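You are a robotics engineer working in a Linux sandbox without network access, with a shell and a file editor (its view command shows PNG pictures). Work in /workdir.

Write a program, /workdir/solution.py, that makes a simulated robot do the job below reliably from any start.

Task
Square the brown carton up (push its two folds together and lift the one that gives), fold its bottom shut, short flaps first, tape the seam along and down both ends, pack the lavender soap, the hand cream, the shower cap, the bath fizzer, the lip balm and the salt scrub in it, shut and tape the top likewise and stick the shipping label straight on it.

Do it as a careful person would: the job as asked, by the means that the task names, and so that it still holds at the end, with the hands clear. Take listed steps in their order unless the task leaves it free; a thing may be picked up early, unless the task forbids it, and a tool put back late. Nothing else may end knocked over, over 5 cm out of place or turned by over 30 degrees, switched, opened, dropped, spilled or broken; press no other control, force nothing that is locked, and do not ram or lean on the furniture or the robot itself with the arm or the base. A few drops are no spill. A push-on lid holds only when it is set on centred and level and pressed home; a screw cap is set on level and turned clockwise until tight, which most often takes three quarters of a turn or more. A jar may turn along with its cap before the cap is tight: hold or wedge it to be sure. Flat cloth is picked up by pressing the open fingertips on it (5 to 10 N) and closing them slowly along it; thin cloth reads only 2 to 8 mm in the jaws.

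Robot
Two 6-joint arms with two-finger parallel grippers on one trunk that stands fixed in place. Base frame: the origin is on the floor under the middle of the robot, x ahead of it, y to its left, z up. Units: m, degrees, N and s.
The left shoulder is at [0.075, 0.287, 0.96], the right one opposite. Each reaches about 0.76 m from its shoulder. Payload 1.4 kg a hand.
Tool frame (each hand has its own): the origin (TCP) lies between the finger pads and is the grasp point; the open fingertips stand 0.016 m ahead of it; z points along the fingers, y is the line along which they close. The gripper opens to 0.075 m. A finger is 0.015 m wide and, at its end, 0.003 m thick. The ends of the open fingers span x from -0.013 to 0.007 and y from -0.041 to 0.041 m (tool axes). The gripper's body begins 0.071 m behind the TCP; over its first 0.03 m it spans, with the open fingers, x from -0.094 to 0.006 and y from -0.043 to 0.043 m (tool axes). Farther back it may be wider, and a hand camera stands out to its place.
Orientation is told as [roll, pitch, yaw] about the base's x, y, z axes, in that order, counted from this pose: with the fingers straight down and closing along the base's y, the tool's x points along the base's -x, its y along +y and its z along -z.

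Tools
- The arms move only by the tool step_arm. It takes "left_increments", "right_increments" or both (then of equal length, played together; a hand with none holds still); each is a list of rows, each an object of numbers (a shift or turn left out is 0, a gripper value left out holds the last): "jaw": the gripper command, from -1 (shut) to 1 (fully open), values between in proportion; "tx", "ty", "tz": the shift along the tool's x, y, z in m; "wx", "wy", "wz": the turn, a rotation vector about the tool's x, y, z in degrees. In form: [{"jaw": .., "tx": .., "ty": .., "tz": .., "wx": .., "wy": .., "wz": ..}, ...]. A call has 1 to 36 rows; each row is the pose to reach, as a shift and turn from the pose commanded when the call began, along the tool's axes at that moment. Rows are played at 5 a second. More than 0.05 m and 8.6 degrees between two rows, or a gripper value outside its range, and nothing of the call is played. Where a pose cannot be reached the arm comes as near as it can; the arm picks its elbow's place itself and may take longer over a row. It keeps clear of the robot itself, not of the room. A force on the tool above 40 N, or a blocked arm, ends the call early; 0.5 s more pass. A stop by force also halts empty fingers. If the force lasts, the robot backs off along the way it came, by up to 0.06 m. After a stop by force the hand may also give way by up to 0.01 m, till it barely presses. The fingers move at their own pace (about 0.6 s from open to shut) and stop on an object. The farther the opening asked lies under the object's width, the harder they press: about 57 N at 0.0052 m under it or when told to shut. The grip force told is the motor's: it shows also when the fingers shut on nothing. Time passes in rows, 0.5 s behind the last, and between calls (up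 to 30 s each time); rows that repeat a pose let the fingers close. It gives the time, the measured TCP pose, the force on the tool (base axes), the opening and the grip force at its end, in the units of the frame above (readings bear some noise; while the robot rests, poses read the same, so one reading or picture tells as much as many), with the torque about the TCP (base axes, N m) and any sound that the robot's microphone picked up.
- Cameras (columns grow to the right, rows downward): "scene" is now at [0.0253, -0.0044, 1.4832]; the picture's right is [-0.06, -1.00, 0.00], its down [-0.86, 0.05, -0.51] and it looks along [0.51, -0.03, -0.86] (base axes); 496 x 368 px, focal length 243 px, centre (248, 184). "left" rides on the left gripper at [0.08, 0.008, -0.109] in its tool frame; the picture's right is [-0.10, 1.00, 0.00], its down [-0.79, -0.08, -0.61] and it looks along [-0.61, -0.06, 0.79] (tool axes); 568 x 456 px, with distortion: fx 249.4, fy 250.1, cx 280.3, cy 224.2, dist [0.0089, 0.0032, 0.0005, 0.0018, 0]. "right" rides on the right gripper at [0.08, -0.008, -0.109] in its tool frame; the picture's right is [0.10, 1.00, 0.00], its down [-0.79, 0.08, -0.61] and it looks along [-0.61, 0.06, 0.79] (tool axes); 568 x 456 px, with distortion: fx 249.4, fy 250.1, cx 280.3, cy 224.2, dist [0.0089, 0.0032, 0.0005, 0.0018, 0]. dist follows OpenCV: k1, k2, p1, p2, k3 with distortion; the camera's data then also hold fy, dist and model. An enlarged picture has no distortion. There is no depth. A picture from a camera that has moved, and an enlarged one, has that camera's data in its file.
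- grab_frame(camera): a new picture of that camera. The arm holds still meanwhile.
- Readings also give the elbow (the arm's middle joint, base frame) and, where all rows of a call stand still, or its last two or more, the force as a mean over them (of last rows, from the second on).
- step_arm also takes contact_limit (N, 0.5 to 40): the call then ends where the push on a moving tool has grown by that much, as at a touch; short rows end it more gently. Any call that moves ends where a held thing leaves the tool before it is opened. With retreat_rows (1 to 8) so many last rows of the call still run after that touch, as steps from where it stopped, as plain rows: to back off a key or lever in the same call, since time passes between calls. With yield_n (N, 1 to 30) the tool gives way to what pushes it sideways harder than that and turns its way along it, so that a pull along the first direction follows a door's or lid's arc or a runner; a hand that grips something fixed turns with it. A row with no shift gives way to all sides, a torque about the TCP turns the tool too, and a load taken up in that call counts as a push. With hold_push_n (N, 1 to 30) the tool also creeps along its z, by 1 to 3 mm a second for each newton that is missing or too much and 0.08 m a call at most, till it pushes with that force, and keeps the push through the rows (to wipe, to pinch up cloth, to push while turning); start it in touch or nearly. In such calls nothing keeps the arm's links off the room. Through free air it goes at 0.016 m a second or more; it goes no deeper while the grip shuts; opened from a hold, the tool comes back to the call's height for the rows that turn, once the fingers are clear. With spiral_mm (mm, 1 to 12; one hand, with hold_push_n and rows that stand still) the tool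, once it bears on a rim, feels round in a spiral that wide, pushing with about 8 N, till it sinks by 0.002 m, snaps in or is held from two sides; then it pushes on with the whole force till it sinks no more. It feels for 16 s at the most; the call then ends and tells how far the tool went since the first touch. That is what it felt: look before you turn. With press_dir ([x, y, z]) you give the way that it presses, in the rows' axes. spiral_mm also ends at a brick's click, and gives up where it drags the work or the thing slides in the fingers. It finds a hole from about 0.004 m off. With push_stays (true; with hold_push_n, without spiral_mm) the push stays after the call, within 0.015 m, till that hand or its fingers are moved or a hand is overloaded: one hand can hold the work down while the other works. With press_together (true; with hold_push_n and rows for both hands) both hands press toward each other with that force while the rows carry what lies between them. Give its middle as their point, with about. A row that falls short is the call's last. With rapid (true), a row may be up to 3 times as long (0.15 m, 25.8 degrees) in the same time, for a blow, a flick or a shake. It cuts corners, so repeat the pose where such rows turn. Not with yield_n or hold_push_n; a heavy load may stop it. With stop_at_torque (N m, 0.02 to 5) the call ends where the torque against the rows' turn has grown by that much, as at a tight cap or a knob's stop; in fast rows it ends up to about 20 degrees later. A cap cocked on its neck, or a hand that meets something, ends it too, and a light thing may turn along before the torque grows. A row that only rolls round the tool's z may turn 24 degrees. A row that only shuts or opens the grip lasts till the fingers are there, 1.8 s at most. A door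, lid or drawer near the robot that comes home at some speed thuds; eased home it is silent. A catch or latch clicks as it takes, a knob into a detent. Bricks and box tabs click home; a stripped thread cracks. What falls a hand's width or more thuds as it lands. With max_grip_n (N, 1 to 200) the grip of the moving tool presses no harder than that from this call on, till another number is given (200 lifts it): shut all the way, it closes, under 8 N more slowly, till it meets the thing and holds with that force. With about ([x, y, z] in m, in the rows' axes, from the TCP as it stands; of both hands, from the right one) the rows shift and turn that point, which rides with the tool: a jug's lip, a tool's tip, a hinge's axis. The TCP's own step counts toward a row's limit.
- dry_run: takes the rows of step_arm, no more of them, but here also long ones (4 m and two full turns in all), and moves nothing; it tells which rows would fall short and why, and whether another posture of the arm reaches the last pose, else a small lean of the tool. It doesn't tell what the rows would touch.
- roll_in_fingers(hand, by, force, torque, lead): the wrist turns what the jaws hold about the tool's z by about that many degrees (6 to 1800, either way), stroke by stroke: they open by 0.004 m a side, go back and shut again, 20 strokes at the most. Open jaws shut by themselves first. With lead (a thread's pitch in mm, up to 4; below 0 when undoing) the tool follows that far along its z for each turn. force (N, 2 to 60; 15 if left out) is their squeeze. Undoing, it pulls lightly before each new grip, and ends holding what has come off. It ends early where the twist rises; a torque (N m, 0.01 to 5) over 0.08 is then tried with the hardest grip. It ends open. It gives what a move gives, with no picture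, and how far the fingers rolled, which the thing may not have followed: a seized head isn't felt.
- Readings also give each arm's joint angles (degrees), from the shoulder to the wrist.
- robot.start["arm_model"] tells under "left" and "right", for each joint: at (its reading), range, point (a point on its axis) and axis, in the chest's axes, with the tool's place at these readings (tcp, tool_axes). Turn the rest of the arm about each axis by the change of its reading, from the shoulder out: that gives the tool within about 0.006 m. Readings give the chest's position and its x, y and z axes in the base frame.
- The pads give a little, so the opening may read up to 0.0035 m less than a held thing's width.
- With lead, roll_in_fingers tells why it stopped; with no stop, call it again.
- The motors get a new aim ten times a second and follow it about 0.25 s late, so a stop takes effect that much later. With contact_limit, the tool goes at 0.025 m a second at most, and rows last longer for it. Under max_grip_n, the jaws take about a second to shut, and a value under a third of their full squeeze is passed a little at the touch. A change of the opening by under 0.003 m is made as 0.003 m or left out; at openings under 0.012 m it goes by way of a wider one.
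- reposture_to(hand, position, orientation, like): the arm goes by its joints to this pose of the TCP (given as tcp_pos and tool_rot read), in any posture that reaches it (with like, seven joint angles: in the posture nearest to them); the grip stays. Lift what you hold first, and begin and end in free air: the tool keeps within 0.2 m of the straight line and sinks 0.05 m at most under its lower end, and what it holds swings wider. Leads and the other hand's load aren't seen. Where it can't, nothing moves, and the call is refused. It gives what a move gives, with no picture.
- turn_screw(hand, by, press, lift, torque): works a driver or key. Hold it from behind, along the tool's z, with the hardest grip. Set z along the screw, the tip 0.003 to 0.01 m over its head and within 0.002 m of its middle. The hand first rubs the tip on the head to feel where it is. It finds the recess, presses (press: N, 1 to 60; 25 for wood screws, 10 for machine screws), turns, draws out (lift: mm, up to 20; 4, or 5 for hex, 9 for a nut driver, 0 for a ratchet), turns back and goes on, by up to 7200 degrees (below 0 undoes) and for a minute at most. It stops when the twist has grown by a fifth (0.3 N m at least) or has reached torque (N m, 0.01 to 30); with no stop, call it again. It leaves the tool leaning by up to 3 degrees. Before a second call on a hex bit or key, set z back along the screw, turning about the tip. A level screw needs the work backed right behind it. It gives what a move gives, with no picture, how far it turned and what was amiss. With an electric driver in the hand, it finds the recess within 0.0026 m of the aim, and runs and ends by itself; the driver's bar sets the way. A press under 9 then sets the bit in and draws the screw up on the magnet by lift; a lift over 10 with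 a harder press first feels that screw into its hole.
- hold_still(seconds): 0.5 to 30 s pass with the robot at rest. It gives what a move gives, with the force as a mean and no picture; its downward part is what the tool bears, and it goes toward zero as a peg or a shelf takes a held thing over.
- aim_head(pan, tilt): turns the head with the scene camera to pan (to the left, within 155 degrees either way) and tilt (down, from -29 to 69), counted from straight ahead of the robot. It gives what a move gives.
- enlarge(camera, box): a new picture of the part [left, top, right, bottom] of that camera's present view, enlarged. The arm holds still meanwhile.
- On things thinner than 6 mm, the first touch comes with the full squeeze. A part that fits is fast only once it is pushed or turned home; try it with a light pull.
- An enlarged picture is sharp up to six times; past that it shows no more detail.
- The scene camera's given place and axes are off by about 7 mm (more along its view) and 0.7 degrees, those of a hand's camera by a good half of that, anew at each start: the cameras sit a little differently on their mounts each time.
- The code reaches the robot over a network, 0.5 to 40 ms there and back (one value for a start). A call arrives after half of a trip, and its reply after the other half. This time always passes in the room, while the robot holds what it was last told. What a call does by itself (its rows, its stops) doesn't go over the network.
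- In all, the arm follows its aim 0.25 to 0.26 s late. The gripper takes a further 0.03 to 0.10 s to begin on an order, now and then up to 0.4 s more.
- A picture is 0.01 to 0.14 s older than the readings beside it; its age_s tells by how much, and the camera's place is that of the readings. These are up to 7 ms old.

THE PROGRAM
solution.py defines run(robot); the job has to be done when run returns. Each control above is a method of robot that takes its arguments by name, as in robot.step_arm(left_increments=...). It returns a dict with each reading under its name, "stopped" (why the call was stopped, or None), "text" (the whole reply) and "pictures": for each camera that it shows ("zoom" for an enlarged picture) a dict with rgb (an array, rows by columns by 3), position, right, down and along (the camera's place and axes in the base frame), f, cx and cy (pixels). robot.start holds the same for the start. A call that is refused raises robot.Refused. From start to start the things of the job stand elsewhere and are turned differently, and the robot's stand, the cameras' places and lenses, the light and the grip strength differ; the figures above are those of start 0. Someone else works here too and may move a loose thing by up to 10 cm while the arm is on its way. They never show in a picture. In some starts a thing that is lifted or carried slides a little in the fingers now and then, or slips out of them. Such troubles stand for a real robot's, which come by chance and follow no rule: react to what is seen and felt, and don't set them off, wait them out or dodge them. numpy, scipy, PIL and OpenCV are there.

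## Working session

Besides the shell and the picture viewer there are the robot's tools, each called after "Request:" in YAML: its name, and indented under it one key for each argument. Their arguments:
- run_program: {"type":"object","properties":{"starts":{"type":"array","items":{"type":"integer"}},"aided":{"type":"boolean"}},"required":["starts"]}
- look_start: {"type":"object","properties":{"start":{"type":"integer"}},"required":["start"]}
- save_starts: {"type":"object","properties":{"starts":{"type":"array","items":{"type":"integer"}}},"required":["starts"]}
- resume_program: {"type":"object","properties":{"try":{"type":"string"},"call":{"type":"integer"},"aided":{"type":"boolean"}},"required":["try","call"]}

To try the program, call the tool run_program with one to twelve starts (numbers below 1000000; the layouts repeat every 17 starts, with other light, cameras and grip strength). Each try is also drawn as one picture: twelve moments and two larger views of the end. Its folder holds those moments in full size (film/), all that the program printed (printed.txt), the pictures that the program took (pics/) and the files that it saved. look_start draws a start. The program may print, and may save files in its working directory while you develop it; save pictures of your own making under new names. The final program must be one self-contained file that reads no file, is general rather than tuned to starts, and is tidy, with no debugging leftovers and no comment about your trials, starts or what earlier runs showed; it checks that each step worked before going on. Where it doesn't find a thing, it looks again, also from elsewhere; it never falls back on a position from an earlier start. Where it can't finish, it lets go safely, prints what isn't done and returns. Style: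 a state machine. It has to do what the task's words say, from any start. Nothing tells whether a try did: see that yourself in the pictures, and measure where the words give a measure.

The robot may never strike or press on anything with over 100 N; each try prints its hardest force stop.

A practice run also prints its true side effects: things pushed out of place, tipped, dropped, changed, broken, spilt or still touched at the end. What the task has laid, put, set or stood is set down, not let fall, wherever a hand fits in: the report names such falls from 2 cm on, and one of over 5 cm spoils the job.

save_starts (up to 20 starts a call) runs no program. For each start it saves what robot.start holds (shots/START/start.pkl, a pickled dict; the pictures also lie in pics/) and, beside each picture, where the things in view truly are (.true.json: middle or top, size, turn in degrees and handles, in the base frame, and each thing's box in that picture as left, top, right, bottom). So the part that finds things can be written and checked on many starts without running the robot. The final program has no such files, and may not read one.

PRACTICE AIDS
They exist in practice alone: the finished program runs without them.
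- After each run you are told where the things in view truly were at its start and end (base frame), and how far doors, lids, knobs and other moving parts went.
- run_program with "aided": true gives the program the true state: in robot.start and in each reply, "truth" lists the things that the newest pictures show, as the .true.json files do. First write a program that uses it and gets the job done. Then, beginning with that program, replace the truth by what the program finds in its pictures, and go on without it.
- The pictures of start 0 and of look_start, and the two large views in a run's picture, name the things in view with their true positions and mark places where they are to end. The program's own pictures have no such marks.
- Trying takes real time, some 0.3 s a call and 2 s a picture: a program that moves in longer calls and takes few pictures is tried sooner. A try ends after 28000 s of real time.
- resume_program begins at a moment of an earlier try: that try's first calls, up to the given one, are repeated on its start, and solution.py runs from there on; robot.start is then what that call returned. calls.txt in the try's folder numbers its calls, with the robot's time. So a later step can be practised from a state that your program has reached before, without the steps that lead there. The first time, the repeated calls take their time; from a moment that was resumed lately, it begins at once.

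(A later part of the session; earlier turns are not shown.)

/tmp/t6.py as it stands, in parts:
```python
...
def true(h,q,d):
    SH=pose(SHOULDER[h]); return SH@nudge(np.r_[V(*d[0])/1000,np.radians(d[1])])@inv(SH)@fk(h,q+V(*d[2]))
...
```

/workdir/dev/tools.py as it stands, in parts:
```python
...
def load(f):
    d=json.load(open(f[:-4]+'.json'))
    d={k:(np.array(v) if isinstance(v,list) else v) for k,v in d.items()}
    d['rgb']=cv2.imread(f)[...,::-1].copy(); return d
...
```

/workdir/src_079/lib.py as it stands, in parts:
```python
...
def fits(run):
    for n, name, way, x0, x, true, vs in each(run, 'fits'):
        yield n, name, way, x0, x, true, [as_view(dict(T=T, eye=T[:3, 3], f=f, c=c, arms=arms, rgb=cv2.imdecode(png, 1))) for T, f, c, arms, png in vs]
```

```bash
cd /workdir/src; cat h_bench.py
```

```text
# --------------------------------------------------- the things on the table

class Thing:
    """Something on the table: its shape, its measures x as last seen or as expected, and other guesses at the two.

    While it is lost, it is sought in a range (a middle and a reach, each of x, y and heading) with at least so many looks."""
    spread, sure, lost, looks = (), 0.7, True, 1

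    def __init__(self, name, shapes, x, reach):
        self.name, self.shapes, self.shape, self.x, self.range, self.before = name, shapes, shapes[0], V(*x), (V(*x), reach), []

    @property
    def frame(self):
        return self.shape.frames(self.x[None])[0, 0]

    def blocks(self):
        return self.shape.blocks(self.x)

    def guesses(self):
        return [(self.shape, self.x)] + self.before

    def search(self, views, reach, others, tries):
        return self.shape.search(views, self.x, reach, self.spread, others, tries)

    def fall(self, point):
        """Notes that it has fallen from a point, and may lie on any side."""
        self.x, self.lost = np.r_[point[:2], self.x[2:]], True
        self.range, self.before = (self.x.copy(), (0.2, 0.2, 180)), [(shape, self.x) for shape in self.shapes if shape is not self.shape]


class Gun(Thing):
    def blocks(self):
        return super().blocks() + [block(self.frame, (-0.165, -0.012, -GUN_HALF), (0.012, 0.045, GUN_HALF))]

    def search(self, views, reach, others, tries):
        """Where it may point any way, its roll is sought first."""
        if reach[2] < 180:
            return super().search(views, reach, others, tries)
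        x = TAPE_ROLL.search(views, self.x, (*reach[:2], 0), (), others, 2 * tries)
        return self.shape.search(views, x, (0.013, 0.013, 180), (), others, tries)


class Carton(Thing):
    sure = 0.55

    def __init__(self):
        super().__init__('carton', CARTON, (0.4, 0.15, 0, 2, *[0] * 8), (0.18, 0.22, 38))
        self.taped = set()      # the ways in which it stands with tape on top

    way = property(lambda self: CARTON.index(self.shape))
    frame = property(lambda self: flat(*self.x[:3]))
    angle = property(lambda self: self.x[3])
    flaps = property(lambda self: self.x[4:8])
    rim = property(lambda self: RIM if self.way == UPRIGHT else WALL + FLAP)

    @property
    def spread(self):
        if self.way == LYING:
            return (1, *[1] * 8) if self.angle < 8 else (6, *[3] * 8)
        if self.way in self.taped:
            return (2 * (self.way == STANDING), *[0] * 4, *[2 * (self.way == STANDING)] * 4)
        return {STANDING: (4, *[7] * 4, *[2] * 4), SIDEWAYS: (0, *[0] * 4, *[3] * 4), UPRIGHT: (0, *[7] * 4, *[0] * 4)}[self.way]

    def expect(self, way=None, frame=None, angle=None, flaps=None):
        """Notes what a step should have made of the carton; what it was till then stays a guess."""
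        self.before, self.x = self.guesses(), self.x.copy()
        if way is not None:
            if way == UPRIGHT and self.way != UPRIGHT:
                self.x[3:] = SHUT_BELOW
            self.shape = CARTON[way]
        if frame is not None:
            self.x[:3] = spot_of(frame)
        if angle is not None:
            self.x[3] = angle
        for which, deg in (flaps or {}).items():
            self.x[4 + which] = deg

    def search(self, views, reach, others, tries):
        """The walls first; then each upper flap is tried at all angles."""
        x = super().search(views, reach, others, tries)
        if self.way in {STANDING, UPRIGHT} - self.taped:
            for k in (4 + RIGHT, 4 + LEFT, 4 + NEAR, 4 + FAR):
                rows = np.tile(x, (36, 1))
                rows[1:, k] = np.arange(-9, 96, 3)
                x = max(rows, key=lambda y: self.shape.rate(views, y, others)[0] - min(abs(y[k] - self.x[k]) / 8, 4))
            x = self.shape.refine(views, x, np.r_[0.002, 0.002, 1, V(*self.spread) / 4], others, 0.002)
        return x

    def squared(self, wall):
        """Its frame once it has been pushed square while one long wall is held."""
        return self.frame @ pose(HALF[1] * (1 if wall == LEFT else -1) * V(cos(self.angle), sin(self.angle) - 1, 0))


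class Good(Thing):
    """One of the things to pack. Each of its lies is its size along x, y, z and the number of ways in which it then fits a grip across y.

    A slot is x, y, z in the carton, where it is held ahead of its middle by a tool with a pitch. It bears a squeeze (N)."""

    def __init__(self, name, paint, size, ways, squeeze, ahead, pitch, *slots):
        self.squeeze, self.ahead, self.pitch, self.slots = squeeze, ahead, pitch, V(*slots)
        self.handy = {pitch + more: (more / 35) ** 2 for more in range(-16, 33, 8)}     # pitches to take it with, and their costs
        self.awkward = {other: 0.9 - other / 200 for other in range(-36, pitch - 16, 6)}
        self.fallen, self.laid, (long, wide, high) = False, False, size
        self.lies = [(V(*size), ways), (V(long, high, wide), 2), (V(wide, high, long), 2)][:2 + (wide < long < 0.08)]
        solids = [Solid(-s / 2, s / 2, step=0.004) for s, _ in self.lies]
        if ways > 4:
            solids = [Solid(-V(*size) / 2, V(*size) / 2, True, 0.004, pose(R=spin(0, deg))) for deg in (0, 90)]
        shapes = [Shape([solid], long / 2 + 0.005, paint, partial(propped, TRAY_FLOOR + s[2] / 2)) for solid, (s, _) in zip(solids, self.lies)]
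        super().__init__(name, shapes, (0.4, -0.3, 0, 0, 0, 0), (0.22, 0.22, 180))

    size = property(lambda self: self.lies[self.shapes.index(self.shape)][0])
    ways = property(lambda self: self.lies[self.shapes.index(self.shape)][1])
    spread = property(lambda self: self.fallen * V(0.007, 9, 9 * (self.ways > 2 or self.lies[0][1] <= 4)))
    looks = property(lambda self: 1 + self.fallen)
    pitches = property(lambda self: self.handy if self.laid else self.handy | self.awkward)
    corners = property(lambda self: np.array([[x, y, z] for x in (-1, 1) for y in (-1, 1) for z in (-1, 1)]) * self.size / 2)

    def search(self, views, reach, others, tries):
        return super().search(views, (*reach[:2], min(reach[2], 180 / self.ways * (self.ways <= 4))), others, tries)

    def fall(self, point):
        self.x[3:], self.fallen, self.laid = 0, True, False
        super().fall(point)

    def lay(self, x):
        """Notes that it is to lie level at x, where a handy grip has room."""
        self.x, self.fallen, self.laid = np.r_[x, 0, 0, 0], False, True


# The camera has room in the carton only while the fingers are in its far half; at the near end it stays outside, over the flap.
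GOODS = [('lavender soap', (270, 0.17), (0.075, 0.048, 0.028), 2, 32, 0.022, 10, (-0.004, -0.028, 0)),
         ('hand cream', (345, 0.15), (0.1, 0.032, 0.03), 2, 21, 0.008, 18, (0.025, 0.034, 0)),
         ('shower cap', (220, 0.22), (0.06, 0.045, 0.026), 2, 21, -0.012, 38, (0.072, -0.028, 0)),
         ('bath fizzer', (18, 0.6), (0.042, 0.042, 0.036), 4, 32, 0, -5, (-0.075, -0.03, 0)),
         ('lip balm', (118, 0.12), (0.04, 0.04, 0.02), 24, 32, 0, 5, (0.008, -0.026, 0.028), (0.008, 0.03, 0.03)),
         ('salt scrub', (177, 0.2), (0.048, 0.048, 0.036), 24, 32, 0, -5, (-0.068, 0.028, 0))]


class Bench(Arms):
    """The arms and eyes with what these have found. The list of things leaves out what is held or packed."""

    def __init__(self, robot):
        super().__init__(robot)
        self.eyes, self.things, self.edge = Eyes(self), [], None
        self.heap = 0.036       # how high the things in the carton may reach
        self.carton, self.goods = Carton(), [Good(*good) for good in GOODS]
        self.gun = Gun('tape gun', [GUN, GUN_OVER], (0.45, 0.5, 0), (0.2, 0.25, 35))
        self.feeder = Thing('label feeder', [FEEDER], (0.57, 0.3, 0), (0.2, 0.25, 35))
        self.tray = Thing('tray', [TRAY], (0.43, -0.3, 0), (0.18, 0.18, 90))
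        self.leaflet = Thing('leaflet', [LEAFLET], (0.76, 0.05, 0), (0.18, 0.2, 20))

    def boxes(self, *but):
        return [b for thing in self.things if thing not in but for b in thing.blocks()]

    def inside_table(self, P):
        """How far points lie within the part of the table that is known to be there."""
        return np.min([P[..., 0] - self.edge[0], self.edge[1] - P[..., 1], P[..., 1] - self.edge[2]], 0)

    def survey(self):
        """Finds all that has not been found yet."""
        for thing in (self.gun, self.feeder, self.carton, self.tray, self.leaflet, *sorted(self.goods, key=lambda good: -good.size.prod())):
            if thing not in self.things:
                if thing in self.goods:
                    thing.range[0][:2] = self.tray.x[:2]
                self.find(thing)
        view, across = self.eyes.head(V(0.3, 0, TABLE), 1), np.linspace(-0.3, 0.4, 60)
        nearest, rightmost, _ = np.min([thing.shape.points(thing.x[None])[0][0].min(0) for thing in self.things], 0)
        xs = np.arange(0.15, max(nearest, 0.15) + 0.01, 0.002)
        lines = np.stack(np.broadcast_arrays(xs[:, None], across, TABLE), -1)
        seen = view.match(lines, Y, 0.005).mean(1) > 0.5
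        self.edge = V(xs[seen].max() if seen.any() else nearest, self.gun.x[1] + 0.075, rightmost)
        log('   edge', self.edge, nearest)  # dev

    def close_up(self, thing, margin=0.035):
        return self.eyes.head(thing.shape.middle(thing.x), thing.shape.size + margin)

    def fit(self, thing, views, reach, tries=1):
        """Sets a thing's measures by the best of its guesses; gives their agreement with the views, or None if too little shows."""
        others = [(t.shape, t.x) for t in self.things if t not in (thing, self.tray, self.leaflet) and not t.lost]
        kept, fits = thing.guesses()[0], []
        for thing.shape, thing.x in thing.guesses():
            x = thing.search(views, reach, others, tries)
            fits.append((*thing.shape.rate(views, x, others), thing.shape, x))
        _, mean, count, *best = max(fits, key=lambda fit: fit[0])
        self.report(thing, fits, views)  # dev
        if count < 0.1 * thing.shape.count + 10:
            thing.shape, thing.x = kept
            return None
        thing.shape, thing.x = best if mean > 0.6 * thing.sure else kept
        return mean

    def look(self, thing, hand=None, hidden=False):
        """Measures a thing anew, with the head or a hand's camera: near where it should be, and if need be farther off."""
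        views = [self.eyes.hand(hand) if hand else self.close_up(thing)]
        guess, mean = (thing.shape, thing.x), self.fit(thing, views, (0.013, 0.013, 6))
        if mean is None and hidden:
            return
        if mean is None or mean < thing.sure:
            near, (thing.shape, thing.x) = (thing.shape, thing.x), guess
            views.append(self.close_up(thing, 0.12))
            far = self.fit(thing, views, (0.11, 0.11, 90 if thing in self.goods else 25), 4)
            if far is None or far < 0.6 * thing.sure:
                raise Trouble(f'the {thing.name} is not seen where it should be')
            if mean and near[0].rate(views, near[1])[0] > thing.shape.rate(views, thing.x)[0]:
                thing.shape, thing.x = near
        thing.before = []

    def confirm(self, thing, hand=None, slack=0.008):
        """Looks whether a thing is still where the arm has gone for it; gives the little that it is off."""
        before = thing.frame
        self.look(thing, hand, hidden=hand is None)
        if np.any(gap(before, thing.frame) > (slack, 700 * slack)):
            raise Trouble(f'the {thing.name} has moved')
        return thing.frame @ inv(before)

    def still_there(self, thing):
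        """Like confirm, where the arms hide so much that the earlier measures are the better ones."""
        x = thing.x
        self.confirm(thing, slack=0.015)
        thing.x = x

    def find(self, thing):
        """Seeks a thing all over its range, first with the head, then with the hands' cameras from elsewhere."""
        (x, reach), views, guesses = thing.range, [], thing.guesses()
        middle, near = V(*x[:2], TABLE), 'left' if x[1] > -0.1 else 'right'
        for k, h in enumerate((None, near, near, OTHER[near])):
            if h:
                bearing = heading(middle - SHOULDER[h]) if k == 1 else -90 * SIDE[h]
                views.append(self.look_from(h, middle, V(cos(bearing), sin(bearing), -2)))
                self.travel(h, PARK[h], ON_TABLE)
            else:
                views.append(self.eyes.head(middle, reach[0] + thing.shape.size))
            (thing.shape, thing.x), *thing.before = [(shape, np.r_[x[:3], y[3:]]) for shape, y in guesses]
            self.fit(thing, views[::-1], reach, 8)
            thing.before = []
            if (self.fit(thing, views[1:] + [self.close_up(thing)], (0.025, 0.025, 8), 3) or 0) > thing.sure - 0.1 - 0.05 * min(k, 2) and len(views) >= thing.looks:
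                self.things += [thing] * (thing not in self.things)
                thing.lost = False
                return
        (thing.shape, thing.x), *thing.before = guesses
        raise Trouble(f'the {thing.name} is not to be found')

    def look_from(self, h, point, sight, distance=0.36):
        """A picture of a point from a hand's camera that looks at it, over the fingers, as nearly along the sight as it can."""
        spot = at(self.eyes.mount[h], distance * V(0, -sin(18), cos(18)))
        options = [[pose(point - R @ spot, R)] for R in POSTURES]
        cost = 2 - 2 * POSTURES @ unit(spot - self.eyes.mount[h][:3, 3]) @ unit(sight)
        best = choose(self, h, options, [ON_TABLE + self.carton.blocks()], other=self.body(OTHER[h]), cost=cost, hand=hand_balls(self.width(h)))
        self.travel(h, options[best][0], ON_TABLE)
        return self.eyes.hand(h)

    def take(self, h, thing, load, home):
        """Notes that a hand holds a thing, and with which pose of the tool it can be set down."""
        self.things = [other for other in self.things if other is not thing]
        self.load[h], load.thing, load.width, load.home = load, thing, self.width(h), home

    def lose(self, h):
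        thing, point = self.load[h].thing, at(self.tcp(h), self.load[h].middle)
        super().lose(h)
        if thing:
            thing.fall(point)
            self.things.append(thing)

    def in_carton(self, good):
        """Whether a good is seen in the carton, or has fallen at its opening and is nowhere to be seen round it."""
        return np.all(np.abs(at(inv(self.carton.frame), good.frame[:3, 3])[:2]) < HALF + 0.03 * good.lost)

    def stow(self, good, height):
        """Notes that a good is in the carton and may reach to a height over its floor."""
        self.things = [thing for thing in self.things if thing is not good]
        self.goods.remove(good)
        self.heap = np.clip(height, self.heap, 0.08)

    def put_back(self, h):
        """Sets down what a hand holds."""
        T, thing = self.load[h].home, self.load[h].thing
        self.travel(h, shifted(T, 0.06 * Z))
        self.follow({h: [shifted(T, up * Z) for up in (0.022, 0.008)]}, v=0.05)
        self.load[h], self.bias[h] = EMPTY, np.zeros(6)
        self.move({h: T}, v=0.03, rest=1)
        self.things.append(thing)
        self.grip(h, self.width(h) + 0.025)
        self.move({h: shifted(T, 0.07 * Z)}, v=0.08)

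    def let_go(self, h):
        """Frees a hand: it sets down what it holds, opens and backs off."""
        if self.load[h] is not EMPTY and self.load[h].home is None:
            self.touch(h, -0.2 * Z, 6, 0.007)
            self.lose(h)
        self.relax(h)
        if self.load[h] is EMPTY and self.last[h + '_finger_force'] > 3 and self.width(h) > 0.0015:
            self.grip(h, self.width(h) + 0.015)
        P, r = self.body(h)
        if clearance(P[None], r, self.boxes())[0] < 0.03:
            self.back_off(h)
        if self.load[h].thing:
            self.put_back(h)

    def back_off(self, h):
        """Draws a hand back and up, the way that is most open."""
        T, hand = self.aim[h], np.r_[hand_balls(self.width(h)), self.load[h].balls]
        ways = [unit(up * Z - T[:3, 2] + 0.7 * side) for up in (0, 0.7, 2, 6) for side in (0 * X, -X, X, -Y, Y)]
        options = [[shifted(T, d * way) for d in (0.02, 0.06)] for way in ways]
        self.move({h: options[choose(self, h, options, [self.carton.blocks()], other=self.body(OTHER[h]), hand=hand)]}, v=0.06)

    def park(self, h):
        self.travel(h, PARK[h])

    def review(self, thing):
        if not thing.lost:
            with suppress(Trouble):
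                return self.look(thing)
            if thing in self.goods:
                thing.fall(thing.x)
        self.find(thing)

    def stand_back(self, *hands):
        for h in hands:
            self.travel(h, ASIDE[h])
```

```bash
cd /workdir/src; cat j_flaps.py m_pack.py
```

```text
# ------------------------------------------------------- folding the flaps

def off_flap(g, h, T):
    """The pose over a flap from which the open fingers can go round it to T."""
    ends = [shifted(about(T, tip_of(T), T[:3, 1], deg), Z * 0.04) for deg in range(-30, 31, 5)]
    return ends[choose(g, h, [[blend(T, E, 0.5), E] for E in ends], width=0.035, other=g.body(OTHER[h]), cost=np.abs(np.linspace(-0.3, 0.3, 13)))]


def pinch(g, h, which, slide, keep_clear):
    """Takes hold of a standing long flap, in a way that still suits after a slide of the carton."""
    F = flap_frame(g.carton.squared(which), g.carton.rim, which, 0)
    keys = [(x, slope, flip) for x in np.arange(-0.085, 0.04, 0.015) for slope in range(-50, 51, 5) for flip in (90, -90)]
    holds = np.array([F @ tip([CARD / 2, x, FLAP - 0.025], spin(0, slope) @ spin(2, flip) @ DOWN) for x, slope, flip in keys])
    cost = 2 * lack(ik(h, holds)[1], 12) + V(*[(x / 0.25) ** 2 + (slope / 120) ** 2 for x, slope, _ in keys])
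    best = choose(g, h, (slide @ holds)[:, None], width=0.01, other=keep_clear, cost=cost)
    log('   pinch', keys[best])  # dev
    above = off_flap(g, h, holds[best])
    g.travel(h, above, width=0.035)
    moved = g.confirm(g.carton, slack=0.012)
    g.follow({h: [moved @ above, moved @ holds[best]]}, v=0.05)
    g.grip(h, 0)
    g.show('pinch', [h])  # dev
    if not 0.0015 < g.width(h) < 0.007:
        raise Trouble('the flap is not between the fingers')
    g.relax(h)
    g.push[h] = -3 * Z


def release(g, h):
    """Lets go of a pinched flap and draws the fingers off it."""
    g.relax(h)
    g.grip(h, 0.035)
    g.move({h: off_flap(g, h, g.aim[h])}, v=0.08)


SHORT = {-22: 0, -12: 0, -3: 1, 5: 4, 13: 5, 22: 5, 32: 5, 45: 4, 60: 3, 75: 3, 90: 3, 105: 3, 119: 3, 131: 3}   # a short flap's angles and forces


def short_path(g, h, which, S, other=None):
    """Tool poses and openings with which the fingertips bend a short flap well past square, and poses for the way back.

    While nothing else keeps the carton square, the tips start apart: they turn the skewed end wall square
    before the flap's corners can catch on the long flaps."""
    carton, steps = g.carton, V(*SHORT)
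    rim, opposite = carton.rim, min(carton.flaps[(which + 2) % 4], 62)
    steps[0] -= max(0, 90 - carton.angle)
    widths = 0.032 * (steps < 50) * (carton.way == STANDING and opposite < 45)
    frames = [flap_frame(S, rim, which, a) for a in steps]
    points = [at(F, [0.005, np.interp(a, (65, 110), (-0.038, 0)), np.interp(a, (75, 105), (0.057, 0.054))]) for a, F in zip(steps, frames)]
    holder = [] if other else [block(S @ flat(0, 0, 90 * which, 0), (-0.11, -0.3, rim + 0.1), (0.02, -0.03, rim + 0.35))]
    scenes = [carton_blocks(S, rim, np.roll((max(a, -10) + (20 if a < 50 else 5), 0, opposite, 0), which)) + holder for a in steps]

    def off_face(k, R):
        y = R[:, :, 1] @ frames[max(k, 2)][:3, :3]
        return (widths[k] > 0) * ((y[:, 0] / 0.2) ** 2 + (np.maximum(np.abs(y[:, 2]) - 0.35, 0) / 0.1) ** 2)

    path = trace(g, h, points, scenes, other, widths, off_face)
    for k in np.flatnonzero(widths):
        y, n = path[k][:3, 1], frames[max(k, 2)][:3, 0]
        path[k] = about(path[k], points[k], np.cross(n, y), np.degrees(np.arcsin(y @ n)))
    return path, widths, [shifted(T, (points[-1] - p) * (1, 1, 0)) for T, p in zip(path[11:5:-1], points[11:5:-1])]


def crease_short(g, which, goal):
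    """One hand holds a long flap, and by it slides the carton to the goal; the other bends a short flap so far that it stays half shut."""
    carton, (h, holder, wall) = g.carton, ('left', 'right', RIGHT) if which == FAR else ('right', 'left', LEFT)
    slide = goal @ inv(carton.squared(wall))
    pinch(g, holder, wall, slide, swept(h, short_path(g, h, which, goal)[0][1::2], hand_balls(0.02)))
    if np.any(gap(goal, carton.squared(wall)) > (0.015, 5)):
        g.push[holder] = np.zeros(3)
        g.follow({holder: [blend(pose(), slide, s) @ g.aim[holder] for s in (0.25, 0.5, 0.75, 1, 1)]}, v=0.05, w=20, most=5)
        g.relax(holder)
        g.push[holder] = -3 * Z
        carton.expect(frame=slide @ carton.frame)
        g.look(carton)
    S = carton.squared(wall)
    path, widths, back = short_path(g, h, which, S, g.body(holder))
    check(h, path[:8], width=widths[0], other=g.body(holder))  # dev
    g.travel(h, path[0], width=widths[0])
    g.settle(h)
    carton.expect(frame=S, angle=90 if carton.way == UPRIGHT else 88, flaps={which: 67})
    for k, (deg, force) in list(enumerate(SHORT.items()))[1:]:
        if widths[k] < widths[k - 1]:
            g.grip(h, 0)
        g.drag[h] = -force * flap_frame(S, carton.rim, which, deg)[:3, 0]
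        g.follow({h: path[k]}, hold=[holder], most=6)
        if deg in (13, 45, 60, 75, 105, 131): g.show(deg, F=S)  # dev
        if deg in (32, 131): g.snap(at(S, Z * carton.rim))  # dev
        if np.linalg.norm(g.error(h)) > 0.022:
            g.relax(*HANDS)
            g.move({h: path[k - 1::-1]}, v=0.08)
            raise Trouble('the flap is caught')
    g.relax(*HANDS)
    g.move({h: back}, v=0.1)
    g.stand_back(h)
    release(g, holder)


def bar(S, rim, up=0.0, lean=8, y=0.022):
    """The left tool with the slanting edge of its shut fingers lying along the seam."""
    R = S[:3, :3] @ spin(0, -lean) @ axes([cos(50), 0, -sin(50)], x=Z)
    return tip(at(S, [0.058, y, rim + up]), R)


NOTCH = V(-0.03, 0, -0.016)   # on the slanting edge of the shut fingers
SWING = {8: 18, 16: 18, 24: 15, 33: 11, 42: 8, 52: 6, 64: 5, 75: 5, 86: 5}   # a long flap's angles, and the force at each


def edge_path(S, rim, which, x, start, azimuth, lean):
    """Tool poses that come down on a long flap's edge with the fingers' slanting edge and swing it shut."""
    R, path = spin(2, azimuth) @ spin(0, lean) @ axes([-cos(48), 0, -sin(48)], x=Z), []
    for a in (start, *SWING):
        edge = at(flap_frame(S, rim, which, a), [CARD / 2, x if which == RIGHT else -x, FLAP + 0.001])
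        path.append(pose(edge, flap_frame(S, rim, which, max(-10, a - 80))[:3, :3] @ R) @ pose(-NOTCH))
    return [shifted(path[0], 0.035 * Z), shifted(path[0], 0.008 * Z)] + path


def plan_edge(g, h, which, places, other, angles):
    S, rim, start = g.carton.frame, g.carton.rim, np.clip(g.carton.flaps[which], -10, 5)
    keys = [(x, az, lean) for x in places for az in range(-60, 61, 5) for lean in range(-30, 31, 10)]
    options = [edge_path(S, rim, which, x, start, az, lean) for x, az, lean in keys]
    cost = V(*[(az / 150) ** 2 + (lean / 80) ** 2 for _, az, lean in keys])
    return options[choose(g, h, [P[:9] for P in options], [carton_blocks(S, rim, angles)], other=other, cost=cost)]


def crease_long(g, h, path, midway=lambda: None):
    """Bends a long flap flat and lets it come back. The force is steep, so that the light carton neither slides nor tips."""
    g.follow({h: path[1]}, v=0.06)
    g.settle(h)
    for T, (deg, force) in zip(path[2:], [(0, 12), *SWING.items()]):
        g.push[h] = -force * Z
        g.move({h: T}, v=0.05)
        if deg == 52:
            midway()
        if deg in (24, 52, 86): g.show(deg, F=g.carton.frame)  # dev
        if deg in (52, 86): g.snap(tip_of(T))  # dev
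    g.push[h] = np.zeros(3)
    g.move({h: path[-2:5:-1] + [shifted(path[6], Z * up) for up in (0.01, 0.04)]}, v=0.06)


def face_arc(S, rim, which, x, start, reach=0.054):
    """The way of a fingertip that presses a creased long flap flat."""
    along = x if which == RIGHT else -x
    return np.array([at(flap_frame(S, rim, which, a), [0.006, along, reach]) for a in np.linspace(start - 16, 90, 7)])


def crease_first_long(g):
    """The left fingers hold both short flaps down till the right long flap is over them."""
    S, rim = g.carton.frame, g.carton.rim
    path = plan_edge(g, 'right', RIGHT, (0.05, 0.065, 0.08), swept('left', [bar(S, rim, up) for up in (-0.008, 0.01)], hand_balls(0)), [None] * 4)
    g.travel('right', path[0], width=0)
    g.travel('left', bar(S, rim, 0.05, 10, 0.015), width=0)
    g.still_there(g.carton)
    g.follow({'left': [bar(S, rim, 0.03, 8, 0.018), bar(S, rim, 0.01), bar(S, rim, -0.008)]}, v=0.05)
    g.show('bar', F=S); g.snap(at(S, Z * rim))  # dev
    g.carton.expect(flaps={FAR: 80, NEAR: 80, RIGHT: 32})

    def leave():
        options = [[shifted(bar(S, rim, up, 8 + lean * up / 0.12, 0.022 + y * (up / 0.12) ** 2), -back * up * S[:3, 0]) for up in (0.01, 0.04, 0.08, 0.12)]
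                   for lean in (10, 20, 30, 40) for y in (0.02, 0.04, 0.06) for back in (0, 0.25, 0.5)]
        g.move({'left': options[choose(g, 'left', options, [carton_blocks(S, rim, (None, 0, None, 52))], other=g.body('right'))]}, v=0.08)
        g.stand_back('left')

    crease_long(g, 'right', path, leave)


def crease_second_long(g):
    path = plan_edge(g, 'left', LEFT, (-0.04, 0, 0.04), g.body('right'), [None, None, None, g.carton.flaps[RIGHT]])
    g.travel('left', path[0], width=0)
    g.still_there(g.carton)
    g.carton.expect(flaps={LEFT: 42})
    crease_long(g, 'left', path)


def shut_long(g, keep_clear):
    """Presses both long flaps flat and leaves the right hand on them, with a finger on each."""
    S, rim, start = g.carton.frame, g.carton.rim, np.clip(g.carton.flaps, 25, 60)
    turns = [S[:3, :3] @ spin(2, across) @ spin(1, lean) @ DOWN for across in range(30, 51, 5) for lean in range(-60, -29, 5)]
    widths, arc = [0.042 / abs(R[:, 1] @ S[:3, 1]) for R in turns], face_arc(S, rim, RIGHT, 0.08, start[RIGHT]) + 0.004 * Z
    options = [[tip(p + R[:, 1] * np.sign(R[:, 1] @ S[:3, 1]) * (width + 0.003) / 2, R) for p in arc] for R, width in zip(turns, widths)]
    best = choose(g, 'right', options, [[block(S, (-0.115, -0.08, 0), (0.115, 0.08, rim))]], 0.06, keep_clear,
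                  V(*[R[2, 2] / 3 for R in turns]))
    scenes = [carton_blocks(S, rim, (None, a + 8, None, start[RIGHT])) for a in np.linspace(start[LEFT], 90, 7)]
    paths = {'right': options[best]}
    paths['left'] = trace(g, 'left', face_arc(S, rim, LEFT, -0.05, start[LEFT]), scenes, swept('right', options[best][-1:], hand_balls(widths[best])))
    for h, which, width, force in (('left', LEFT, 0, 9), ('right', RIGHT, widths[best], 19)):
        g.travel(h, paths[h][0], width=width)
        if h == 'left':
            g.still_there(g.carton)
        g.settle(h)
        g.move({h: paths[h][1:]}, v=0.05)
        g.push[h] = -force * Z
        g.follow({h: paths[h][-1:] * 2})
        g.carton.x[4 + which] = 90
        g.show('shut', F=S); g.snap(at(S, Z * rim))  # dev
    g.relax('left')
    g.carton.x[4:8] = 90
    g.back_off('left')
    g.follow({'right': paths['right'][-1:] * 2})


# ----------------------------------------------------------------- packing

PAD = V(0, 0, 0.008)


def packing_place(g):
    """Where the right hand can best reach into the upright carton."""
    near, O = V(0.37, 0, 30), pose()
    body = Solid((-0.115, -0.08, 0), (0.115, 0.08, 0.075), step=0.025).points
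    tools = [('right', [tip([0.02, -0.028, z], leaning(-10, pitch))], hand_balls(0)) for z, pitch in ((0.06, 5), (0.06, 5), (0.15, 12))]
    tools += [('left', [tip([0.11, 0.02, RIM + FLAP + 0.02], leaning(-30))], hand_balls(0))]

    def cost(rows):
        return crowding(g, g.carton, flat(*rows.T), body, tools, 0.025, 0.03) + (((rows - near) / (0.2, 0.2, 50)) ** 2).sum(1)

    return flat(*cheapest(cost, near, (0.035, 0.035, 10))[0])


def way_in(g, P, good, slot, low):
    """Tool poses from over the upright carton to a low height above the pose P inside it."""
    S = g.carton.frame
    walls = [block(S @ flat(0, 0, 90 * k, 0), (HALF[k % 2], -0.09 - 0.03 * (k % 2), 0), (HALF[k % 2] + 0.02, 0.09 + 0.03 * (k % 2), RIM + FLAP)) for k in range(4)]
    ups, shares = np.linspace(RIM + FLAP + 0.012 - slot[2], low + 0.012, 4), (1, 0.6, 0.2, 0)
    keys = [(more, back) for more in range(0, 41, 5) for back in (-0.02, 0, 0.02, 0.04)]
    options = [[shifted(about(P, P[:3, 3], S[:3, 1], -more * s), S[:3, :3] @ V(-back * s, -slot[1] / 2, up)) for up, s in zip(ups, shares)]
               for more, back in keys]
    hand = np.r_[hand_balls(good.size[1]), g.load['right'].balls]
    best = choose(g, 'right', options, [walls], hand=hand, cost=V(*[more / 200 + abs(back) for more, back in keys]))
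    log('   way', keys[best], ik('right', np.array(options[best] + [P]))[1].round())  # dev
    return options[best] + [shifted(P, low * Z)]


def good_grasp(good, way, lean, pitch):
    """The tool on a good, in its frame. With an awkward pitch it takes the far end."""
    end, depth = good.size[0] / 2 - 0.012, np.clip(good.size[2] - 0.015, 0.01, 0.014)
    ahead = min(good.ahead, end) if pitch in good.handy else end
    return pose(spin(2, way) @ V(ahead, 0, good.size[2] / 2 - depth), spin(2, way) @ leaning(lean, pitch)) @ pose(-PAD)


def pick(g, good):
    """The right hand takes a good; gives the pitch with which it holds it."""
    def path(way, lean, pitch):
        T = good.frame @ good_grasp(good, way, lean, pitch)
        rise = Z if pitch in good.handy and abs(lean) < 20 else unit(Z - T[:3, 2])
        return [shifted(T, up * rise) for up in (0.06, 0.028, 0)]

    keys = [(360 * k / good.ways, lean, pitch) for k in range(good.ways) for lean in range(-32, 33, 8) for pitch in good.pitches]
    options, opening = [path(*key) for key in keys], min(0.075, good.size[1] + 0.022)
    cost = V(*[min((lean / 25) ** 2, abs(lean) / 30) + good.pitches[pitch] for _, lean, pitch in keys])
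    best = choose(g, 'right', options, hand=np.r_[hand_balls(opening, 1), hand_balls(good.size[1], 1)], cost=cost, but=good, most=2000)
    log(good.name, keys[best])  # dev
    g.travel('right', options[best][0], width=opening)
    g.confirm(good, 'right', 0.02)
    (above, near, T), pitch = path(*keys[best]), keys[best][2]
    g.follow({'right': near}, v=0.08)
    g.follow({'right': T}, v=0.06)
    g.settle('right', near=0.002)
    g.grip('right', 0, rows=7, force=good.squeeze)
    g.show('grip', ['right'], F=good.frame); log('   squeeze', g.last.get('right_finger_force'))  # dev
    if abs(g.width('right') - good.size[1]) > 0.008:
        raise Trouble(f'the {good.name} is not between the fingers')
    g.take('right', good, Load(np.c_[at(inv(good_grasp(good, 0, 0, pitch)), good.corners), np.full(8, 0.005)], 0.06), T)
    g.move({'right': above}, v=0.08)
    return pitch


def set_aside(g, good, pitch):
    """Sets a good that could only be taken awkwardly down on the table, where the hand has room for a better grip."""
    near, middle = V(0.42, -0.25, 0), pose(good.size[2] / 2 * Z)
    tools = [('right', [middle @ good_grasp(good, 0, 0, p)], hand_balls(0.07, skip=2)) for p in (pitch, good.pitch)]

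    def cost(rows):
        return crowding(g, good, flat(*rows.T), at(middle, good.corners), tools, 0.025) + (((rows - near) / (0.2, 0.2, 90)) ** 2).sum(1)

    good.lay(cheapest(cost, near, (0.06, 0.06, 25))[0])
    log('   aside', brief(good.x), cost(good.x[None, :3]))  # dev
    g.load['right'].home = flat(*good.x[:3]) @ tools[0][1][0]
    g.put_back('right')


def pack(g, good):
    """The right hand takes a good and sets it down in the carton; its last slot serves where something stands high in there."""
    pitch = pick(g, good)
    if pitch not in good.handy:
        return set_aside(g, good, pitch)
    held, slot = inv(good_grasp(good, 0, 0, pitch)), good.slots[-1 if g.heap > 0.06 else 0]
    g.look(g.carton)
    S, R = g.carton.frame, leaning(10 * np.sign(slot[1]), good.pitch)
    spot = slot - R @ held[:3, 3]
    spot[2] = slot[2] + FLOOR - (at(held, good.corners) @ R.T)[:, 2].min()
    P, low = S @ pose(spot, R), max(0.028, g.heap + 0.006 - slot[2])
    way = way_in(g, P, good, slot, low)
    g.travel('right', way[0])
    g.confirm(g.carton)
    g.follow({'right': way[:-1]}, v=0.1)
    g.follow({'right': way[-1]}, v=0.06)
    g.settle('right')
    g.show('over', ['right'], F=S)  # dev
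    if not g.touch('right', (0.016 - low) * Z, 9, 0.007):
        g.touch('right', -(0.015 + slot[2]) * Z, 4, 0.005)
    g.show('down', ['right'], F=S); g.snap(at(S, Z * .1)); log('   above slot', mm(g.tcp('right')[2, 3] - P[2, 3]))  # dev
    g.load['right'] = EMPTY
    g.stow(good, g.tcp('right')[2, 3] - P[2, 3] + slot[2] + good.size[2])
    g.grip('right', good.size[1] + 0.007)
    g.move({'right': [shifted(g.aim['right'], 0.025 * Z)] + way[-1 - (low > 0.05):0:-1]}, v=0.08)
    g.move({'right': way[0]})
```

```bash
cd /workdir; grep -n "== near_flap" runs/079_start12/log.txt; awk '/== near_flap call 684/,0' runs/079_start12/log.txt | cut -c1-210 | head -90; ls runs/079_start12 runs/079_start12/film
```

```text
106:== near_flap call 206 t 252 cpu 46
409:== near_flap call 684 t 908 cpu 145
== near_flap call 684 t 908 cpu 145
   trace right 1.5 49/34 52/26 54/28 56/30 58/29 60/29 61/28 59/25 57/19 57/15 59/15 61/12 52/10 55/5
   choose pinch left 21 room 17 clear 60 apart 36
   pinch (np.float64(-0.085), 0, -90)
   choose off_flap left 3 room 16 clear 60 apart 60
      [686] see carton: 377 24 10 90 -5 4 -2 -3 r0.57 n425 | true 373 24 10 90 -4 4 -1 -3
[689] pinch l [447 116 893] e[0 1 0] 1d F[-3  2 -3] w3
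      [695] see carton: 414 68 37 90 -3 1 -2 -2 r0.63 n410 (199) (43) | true 410 68 36 90 -4 1 nan -3
   trace right 0.8 50/31 53/24 55/26 57/29 59/32 61/31 60/31 57/31 56/23 56/22 57/19 48/16 31/14 33/11
   check  right room [50. 53. 55. 57. 59. 61. 60. 57.] apart [60 60 60 60 54 46 40 35]
[701] 13 l [ 86  77 153] e[ 1 -1  0] 0d F[-5  4 -7] w2 | r [-103   39  153] e[-1  1 -2] 1d F[8 0 0] w0
      [704] snap 412 70 37 90 -4 1 34 -3
[705] 45 l [ 86  78 153] e[1 0 0] 0d F[ 1 -3  0] w2 | r [-77  39 140] e[-4  1 -2] 1d F[ 3  0 -4] w0
[706] 60 l [ 86  78 153] e[1 0 0] 0d F[-2 -1 -2] w2 | r [-70  39 129] e[-6  1 -1] 1d F[ 7 -1 -4] w0
[707] 75 l [ 86  78 153] e[1 0 0] 0d F[-1 -2 -2] w2 | r [-59  35 119] e[-3  5  2] 2d F[ 5 -2 -4] w0
[709] 105 l [ 85  78 153] e[0 0 0] 0d F[-3  0 -2] w2 | r [-47  -1  91] e[ 9 -5  2] 2d F[ 2  0 -3] w0
[711] 131 l [ 85  78 153] e[0 0 0] 0d F[ 2 -1  0] w2 | r [-65  -2  65] e[ 1 -2 -2] 1d F[-4  0 -3] w0
      [712] snap 412 70 37 90 -4 1 136 nan
   choose off_flap left 4 room 17 clear 60 apart 60
      [719] see carton: 416 71 37 90 -3 4 72 -3 r0.68 n400 (211) (211) | true 412 70 37 90 -4 4 70 nan
== far_flap call 719 t 951 cpu 153
   trace left 0.8 24/24 26/16 27/17 29/20 31/23 33/26 35/29 38/29 41/18 46/17 37/13 39/12 41/12 41/12
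   choose pinch right 116 room 43 clear 60 apart 51
   pinch (np.float64(-0.05500000000000001), 30, 90)
   choose off_flap right 6 room 36 clear 60 apart 60
      [721] see carton: 416 71 37 90 -3 4 72 -3 r0.66 n376 | true 412 70 37 90 -4 4 70 -3
[724] pinch r [418 -24 892] e[-1  0  0] 0d F[3 3 0] w2
   trace left 0.6 29/20 30/12 32/13 33/17 34/20 36/23 38/27 40/31 43/16 48/20 36/25 41/16 43/12 43/12
   check  left room [29. 30. 32. 33. 34. 36. 38. 40.] apart [58 52 48 46 44 43 42 43]
[733] 13 l [116 -35 155] e[14  3  1] 4d F[-15   3   2] w0 | r [-63 -77 152] e[-8  0  0] 2d F[ 7 -1 -8] w3
TROUBLE far_flap the flap is caught
[735]  l [551 121 891] e[ 3 -2  2] 1d F[ 4 -1  1] w0 | r [410 -31 892] e[0 0 0] 0d F[ 6  4 -7] w3
   choose back_off right 12 room 32 clear 7 apart 60
      [740] see label feeder: 638 333 -9 r0.88 n184 | true 640 334 -9
      [741] see carton: 410 64 39 90 -1 3 72 -1 r0.68 n401 (212) (212) | true 405 63 38 90 nan nan nan nan
      [742] see tray: 416 -259 -23 r0.84 n165 
      [743] see leaflet: 796 85 -3 r0.77 n240 
      [744] see tape gun: 505 513 -55 r0.82 n275 
== far_flap call 744 t 987 cpu 160
   trace left 0.8 25/25 26/16 28/17 29/20 31/23 33/26 35/29 38/29 41/18 46/17 38/13 40/12 42/12 42/12
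   choose pinch right 116 room 43 clear 60 apart 51
   pinch (np.float64(-0.05500000000000001), 30, 90)
   choose off_flap right 6 room 38 clear 60 apart 60
      [746] see carton: 410 64 38 90 -1 3 75 -1 r0.67 n381 | true 405 63 38 90 -2 4 70 -2
[749] pinch r [413 -31 893] e[-2  0  1] 0d F[ 0  0 -6] w2
   trace left 0.6 31/20 32/12 33/13 34/17 36/20 37/23 39/27 42/31 45/17 49/20 37/25 42/16 44/12 44/12
   check  left room [31. 32. 33. 34. 36. 37. 39. 42.] apart [60 55 51 48 47 46 44 46]
[758] 13 l [114 -34 155] e[12  4  0] 3d F[-10  -6   4] w0 | r [-65 -76 154] e[-9  0  0] 2d F[ 6  0 -8] w3
      [761] snap 397 54 39 90 2 4 70 0
TROUBLE far_flap the flap is caught
[762]  l [541 118 891] e[1 0 3] 1d F[3 0 0] w0 | r [410 -35 893] e[7 6 0] 2d F[ 3  3 -6] w2
   choose back_off right 17 room 35 clear 7 apart 60
      [767] see label feeder: 638 333 -9 r0.87 n184 | true 640 334 -9
      [768] see carton: 409 59 39 90 -1 3 73 -1 r0.69 n401 (217) (216) | true 403 59 38 90 nan nan nan nan
      [769] see tray: 416 -259 -23 r0.85 n165 
      [770] see leaflet: 796 84 -3 r0.77 n240 
      [771] see tape gun: 506 513 -54 r0.82 n275 
== far_flap call 771 t 1031 cpu 167
   trace left 0.8 25/25 26/16 28/17 29/20 31/23 33/26 35/29 38/29 41/18 46/17 38/13 40/12 42/12 42/12
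   choose pinch right 116 room 43 clear 60 apart 51
   pinch (np.float64(-0.05500000000000001), 30, 90)
   choose off_flap right 6 room 39 clear 60 apart 60
      [773] see carton: 408 59 38 90 -1 3 74 -1 r0.64 n385 | true 403 59 38 90 -2 4 70 -2
[776] pinch r [412 -35 892] e[-1  0  0] 0d F[2 1 0] w2
   trace left 0.6 31/20 32/12 33/13 34/17 36/20 37/23 39/27 42/31 44/17 49/20 37/25 42/16 44/12 44/12
   check  left room [31. 32. 33. 34. 36. 37. 39. 42.] apart [60 54 50 48 46 45 44 45]
[785] 13 l [117 -35 155] e[15  3  1] 4d F[-14   3   1] w0 | r [-62 -76 152] e[-7  0  0] 1d F[ 5 -1 -7] w3
      [788] snap 394 50 40 90 2 4 70 0
TROUBLE far_flap the flap is caught
[789]  l [540 113 890] e[ 1 -1  2] 1d F[-1  1 -2] w0 | r [405 -40 892] e[4 3 0] 1d F[ 4  4 -5] w2
   choose back_off right 12 room 36 clear 7 apart 60
      [794] see label feeder: 638 333 -9 r0.86 n184 | true 640 334 -9
      [795] see carton: 405 53 39 90 -1 3 73 -1 r0.67 n401 (207) (208) | true 400 52 39 90 nan nan nan nan
      [796] see tray: 416 -259 -23 r0.84 n165 
      [797] see leaflet: 796 84 -3 r0.76 n240 
      [798] see tape gun: 506 513 -55 r0.82 n275 
runs/079_start12:
cal.pkl
calls.txt
film
film.png
fits.pkl
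log.txt
pics
printed.txt
slips.pkl
solution.py
states.pkl

runs/079_start12/film:
00_0s.png
01_39s.png
02_80s.png
03_134s.png
04_187s.png
05_262s.png
06_365s.png
07_502s.png
08_654s.png
09_811s.png
10_951s.png
11_1078s.png
```

```bash
cd /workdir; cat src/lib.py | head -30; cat > /tmp/fl.py <<'E'
import pickle,glob,sys,numpy as np
np.set_printoptions(precision=0,suppress=True,linewidth=200)
for run in sys.argv[1:]:
    print(run); last=None
    with open(f'/workdir/runs/{run}/fits.pkl','rb') as f:
        while True:
            try: n,name,way,x0,x,true,v=pickle.load(f)
            except EOFError: break
            if name=='carton' and true is not None and (last is None or way!=last[0] or np.nanmax(np.abs(true[3:]-last[1][3:]))>1.5):
                print(' ',n,way,true[3:]); last=(way,true)
E
python3 /tmp/fl.py 079_start12 079_start3
```

```text
import glob, json
for f in sorted(glob.glob('/workdir/src/[a-z]_*.py')) + ['/workdir/src/dev_rig.py']: exec(open(f).read())
exec(open('/workdir/dev/tools.py').read().split('\n', 1)[1])
log = print
def as_view(d):
    v = View.__new__(View); v.__dict__.update(d); v.nearest = None; v.tints = {}; return v
def cal(run):
    views, shots, mount = pickle.load(open(f'/workdir/runs/{run}/cal.pkl', 'rb')); return [as_view(v) for v in views], shots, mount
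def sheet(ims, cols, scale=1, f='/workdir/pics/m.png'):
    H, W = max(i.shape[0] for i in ims), max(i.shape[1] for i in ims); out = np.zeros((H * -(-len(ims) // cols), W * cols, 3), np.uint8)
    for k, i in enumerate(ims): out[k // cols * H:, k % cols * W:][:i.shape[0], :i.shape[1]] = i
    save(f, cv2.resize(out, None, fx=scale, fy=scale, interpolation=cv2.INTER_AREA))
class FakeG:
    def correct(self, h, shift, zero): SHIFT[h] += shift; ZERO[h] += zero
def recal(run):
    for h in HANDS: SHIFT[h] *= 0; ZERO[h] *= 0
    views, shots, mount = cal(run); e = Eyes.__new__(Eyes); e.g = FakeG(); e.mount = mount; e.whole = as_view(views[0].__dict__); e.solve(views, shots)
    for v, T in zip(views, [e.whole.T] * 4 + [fk(h, q + ZERO[h]) @ e.mount[h] for h, q in shots]): v.T, v.eye = T, T[:3, 3]
    e.views = views; return e
def six(D): return f'{(D[:3,3]*1000).round(1)} {np.degrees(rotvec(D[:3,:3])).round(2)}'
def gauge(views,T):
    tr=truths(T); items=[]; names=[n for n in ('gun','carton','tray','feeder') if n in tr]
    for v in views:
        for n in names:
            shape,y=tr[n]; k=shape.visible(v,y,[tr[m] for m in names if m!=n]); k[::2]=False
            if k.sum()>20: items.append((v,*[a[0] for a in shape.points(y[None],k)]))
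    rng=np.random.default_rng(0); g=np.zeros(6); w=V(*[.006]*3,*[.012]*3); C=pose([.45,.1,.75])
    for blur in np.geomspace(.01,.001,14):
        rows=g+w*rng.normal(size=(250,6)); G=np.array([C@nudge(r)@inv(C) for r in rows]); RT=G[:,:3,:3].transpose(0,2,1)
        tot=sum(v.match(p@RT+G[:,None,:3,3],d@RT,blur).sum(1) for v,p,d in items); b=rows[np.argsort(-tot)[:20]]; g,w=b.mean(0),.7*b.std(0)+.4*w
079_start12
  146 0 [37.  0. nan  0. nan  0. nan  0. nan]
  189 1 [68.  0.  1.  0. nan nan  2. nan nan]
  217 1 [74.  0. -0.  0. -7. -1.  1. nan nan]
  241 1 [86.  0.  0. 63. -9. nan -2. nan nan]
  252 1 [93.  0.  0. 63. -0. nan nan  0.  1.]
  279 1 [87. 65. -1. 63. nan nan  0. nan nan]
  309 1 [88. 84. -1. 88. 40. nan  7. nan nan]
  330 1 [89. 87. 45. 86. 36. nan  5. nan nan]
  417 1 [88. 90. 90. 90. 90. nan  6. nan nan]
  499 3 [90. -4.  6.  0. -3. nan 90. nan nan]
  684 3 [90. -4.  4. -1. -3. nan nan nan nan]
  695 3 [90. -4.  1. nan -3. 90. 90. nan nan]
  719 3 [90. -4.  4. 70. nan nan 90. nan nan]
  746 3 [90. -2.  4. 70. -2. nan nan 90. nan]
079_start3
  172 0 [39.  0. nan -0. nan  0. nan -0. nan]
  194 0 [81.  0.  0. nan nan  0. nan nan nan]
  214 1 [62.  0.  0. -0. nan nan  1. nan nan]
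  238 1 [74.  0. -1. nan -7. -1.  1. nan nan]
  258 1 [90. nan nan nan nan nan nan nan nan]
  270 1 [81.  0. -1. 10. -7. -1. nan nan nan]
  300 1 [85. -1. -0. 65. nan nan  2. nan nan]
  311 1 [93. -1. -0. 65. -1. nan nan nan  1.]
  335 1 [87. 65. -0. 65. nan nan  1. nan nan]
  362 1 [88. 84. -1. 88. nan nan  1. nan nan]
  381 1 [89. 87. 45. 87. nan nan  0. nan nan]
  461 1 [89. 90. 90. 90. nan nan  1. nan nan]
  523 3 [90. -5.  1. nan  1. nan nan nan nan]
  769 3 [90. 67. -0. 70. nan nan 90. nan nan]
  799 3 [90. 88. -1. 84. 41. nan 90. nan nan]
  818 3 [90. 87. 46. 87. 41. nan 90. nan nan]
  905 3 [90. 90. 90. 90. 90. nan nan nan nan]
```

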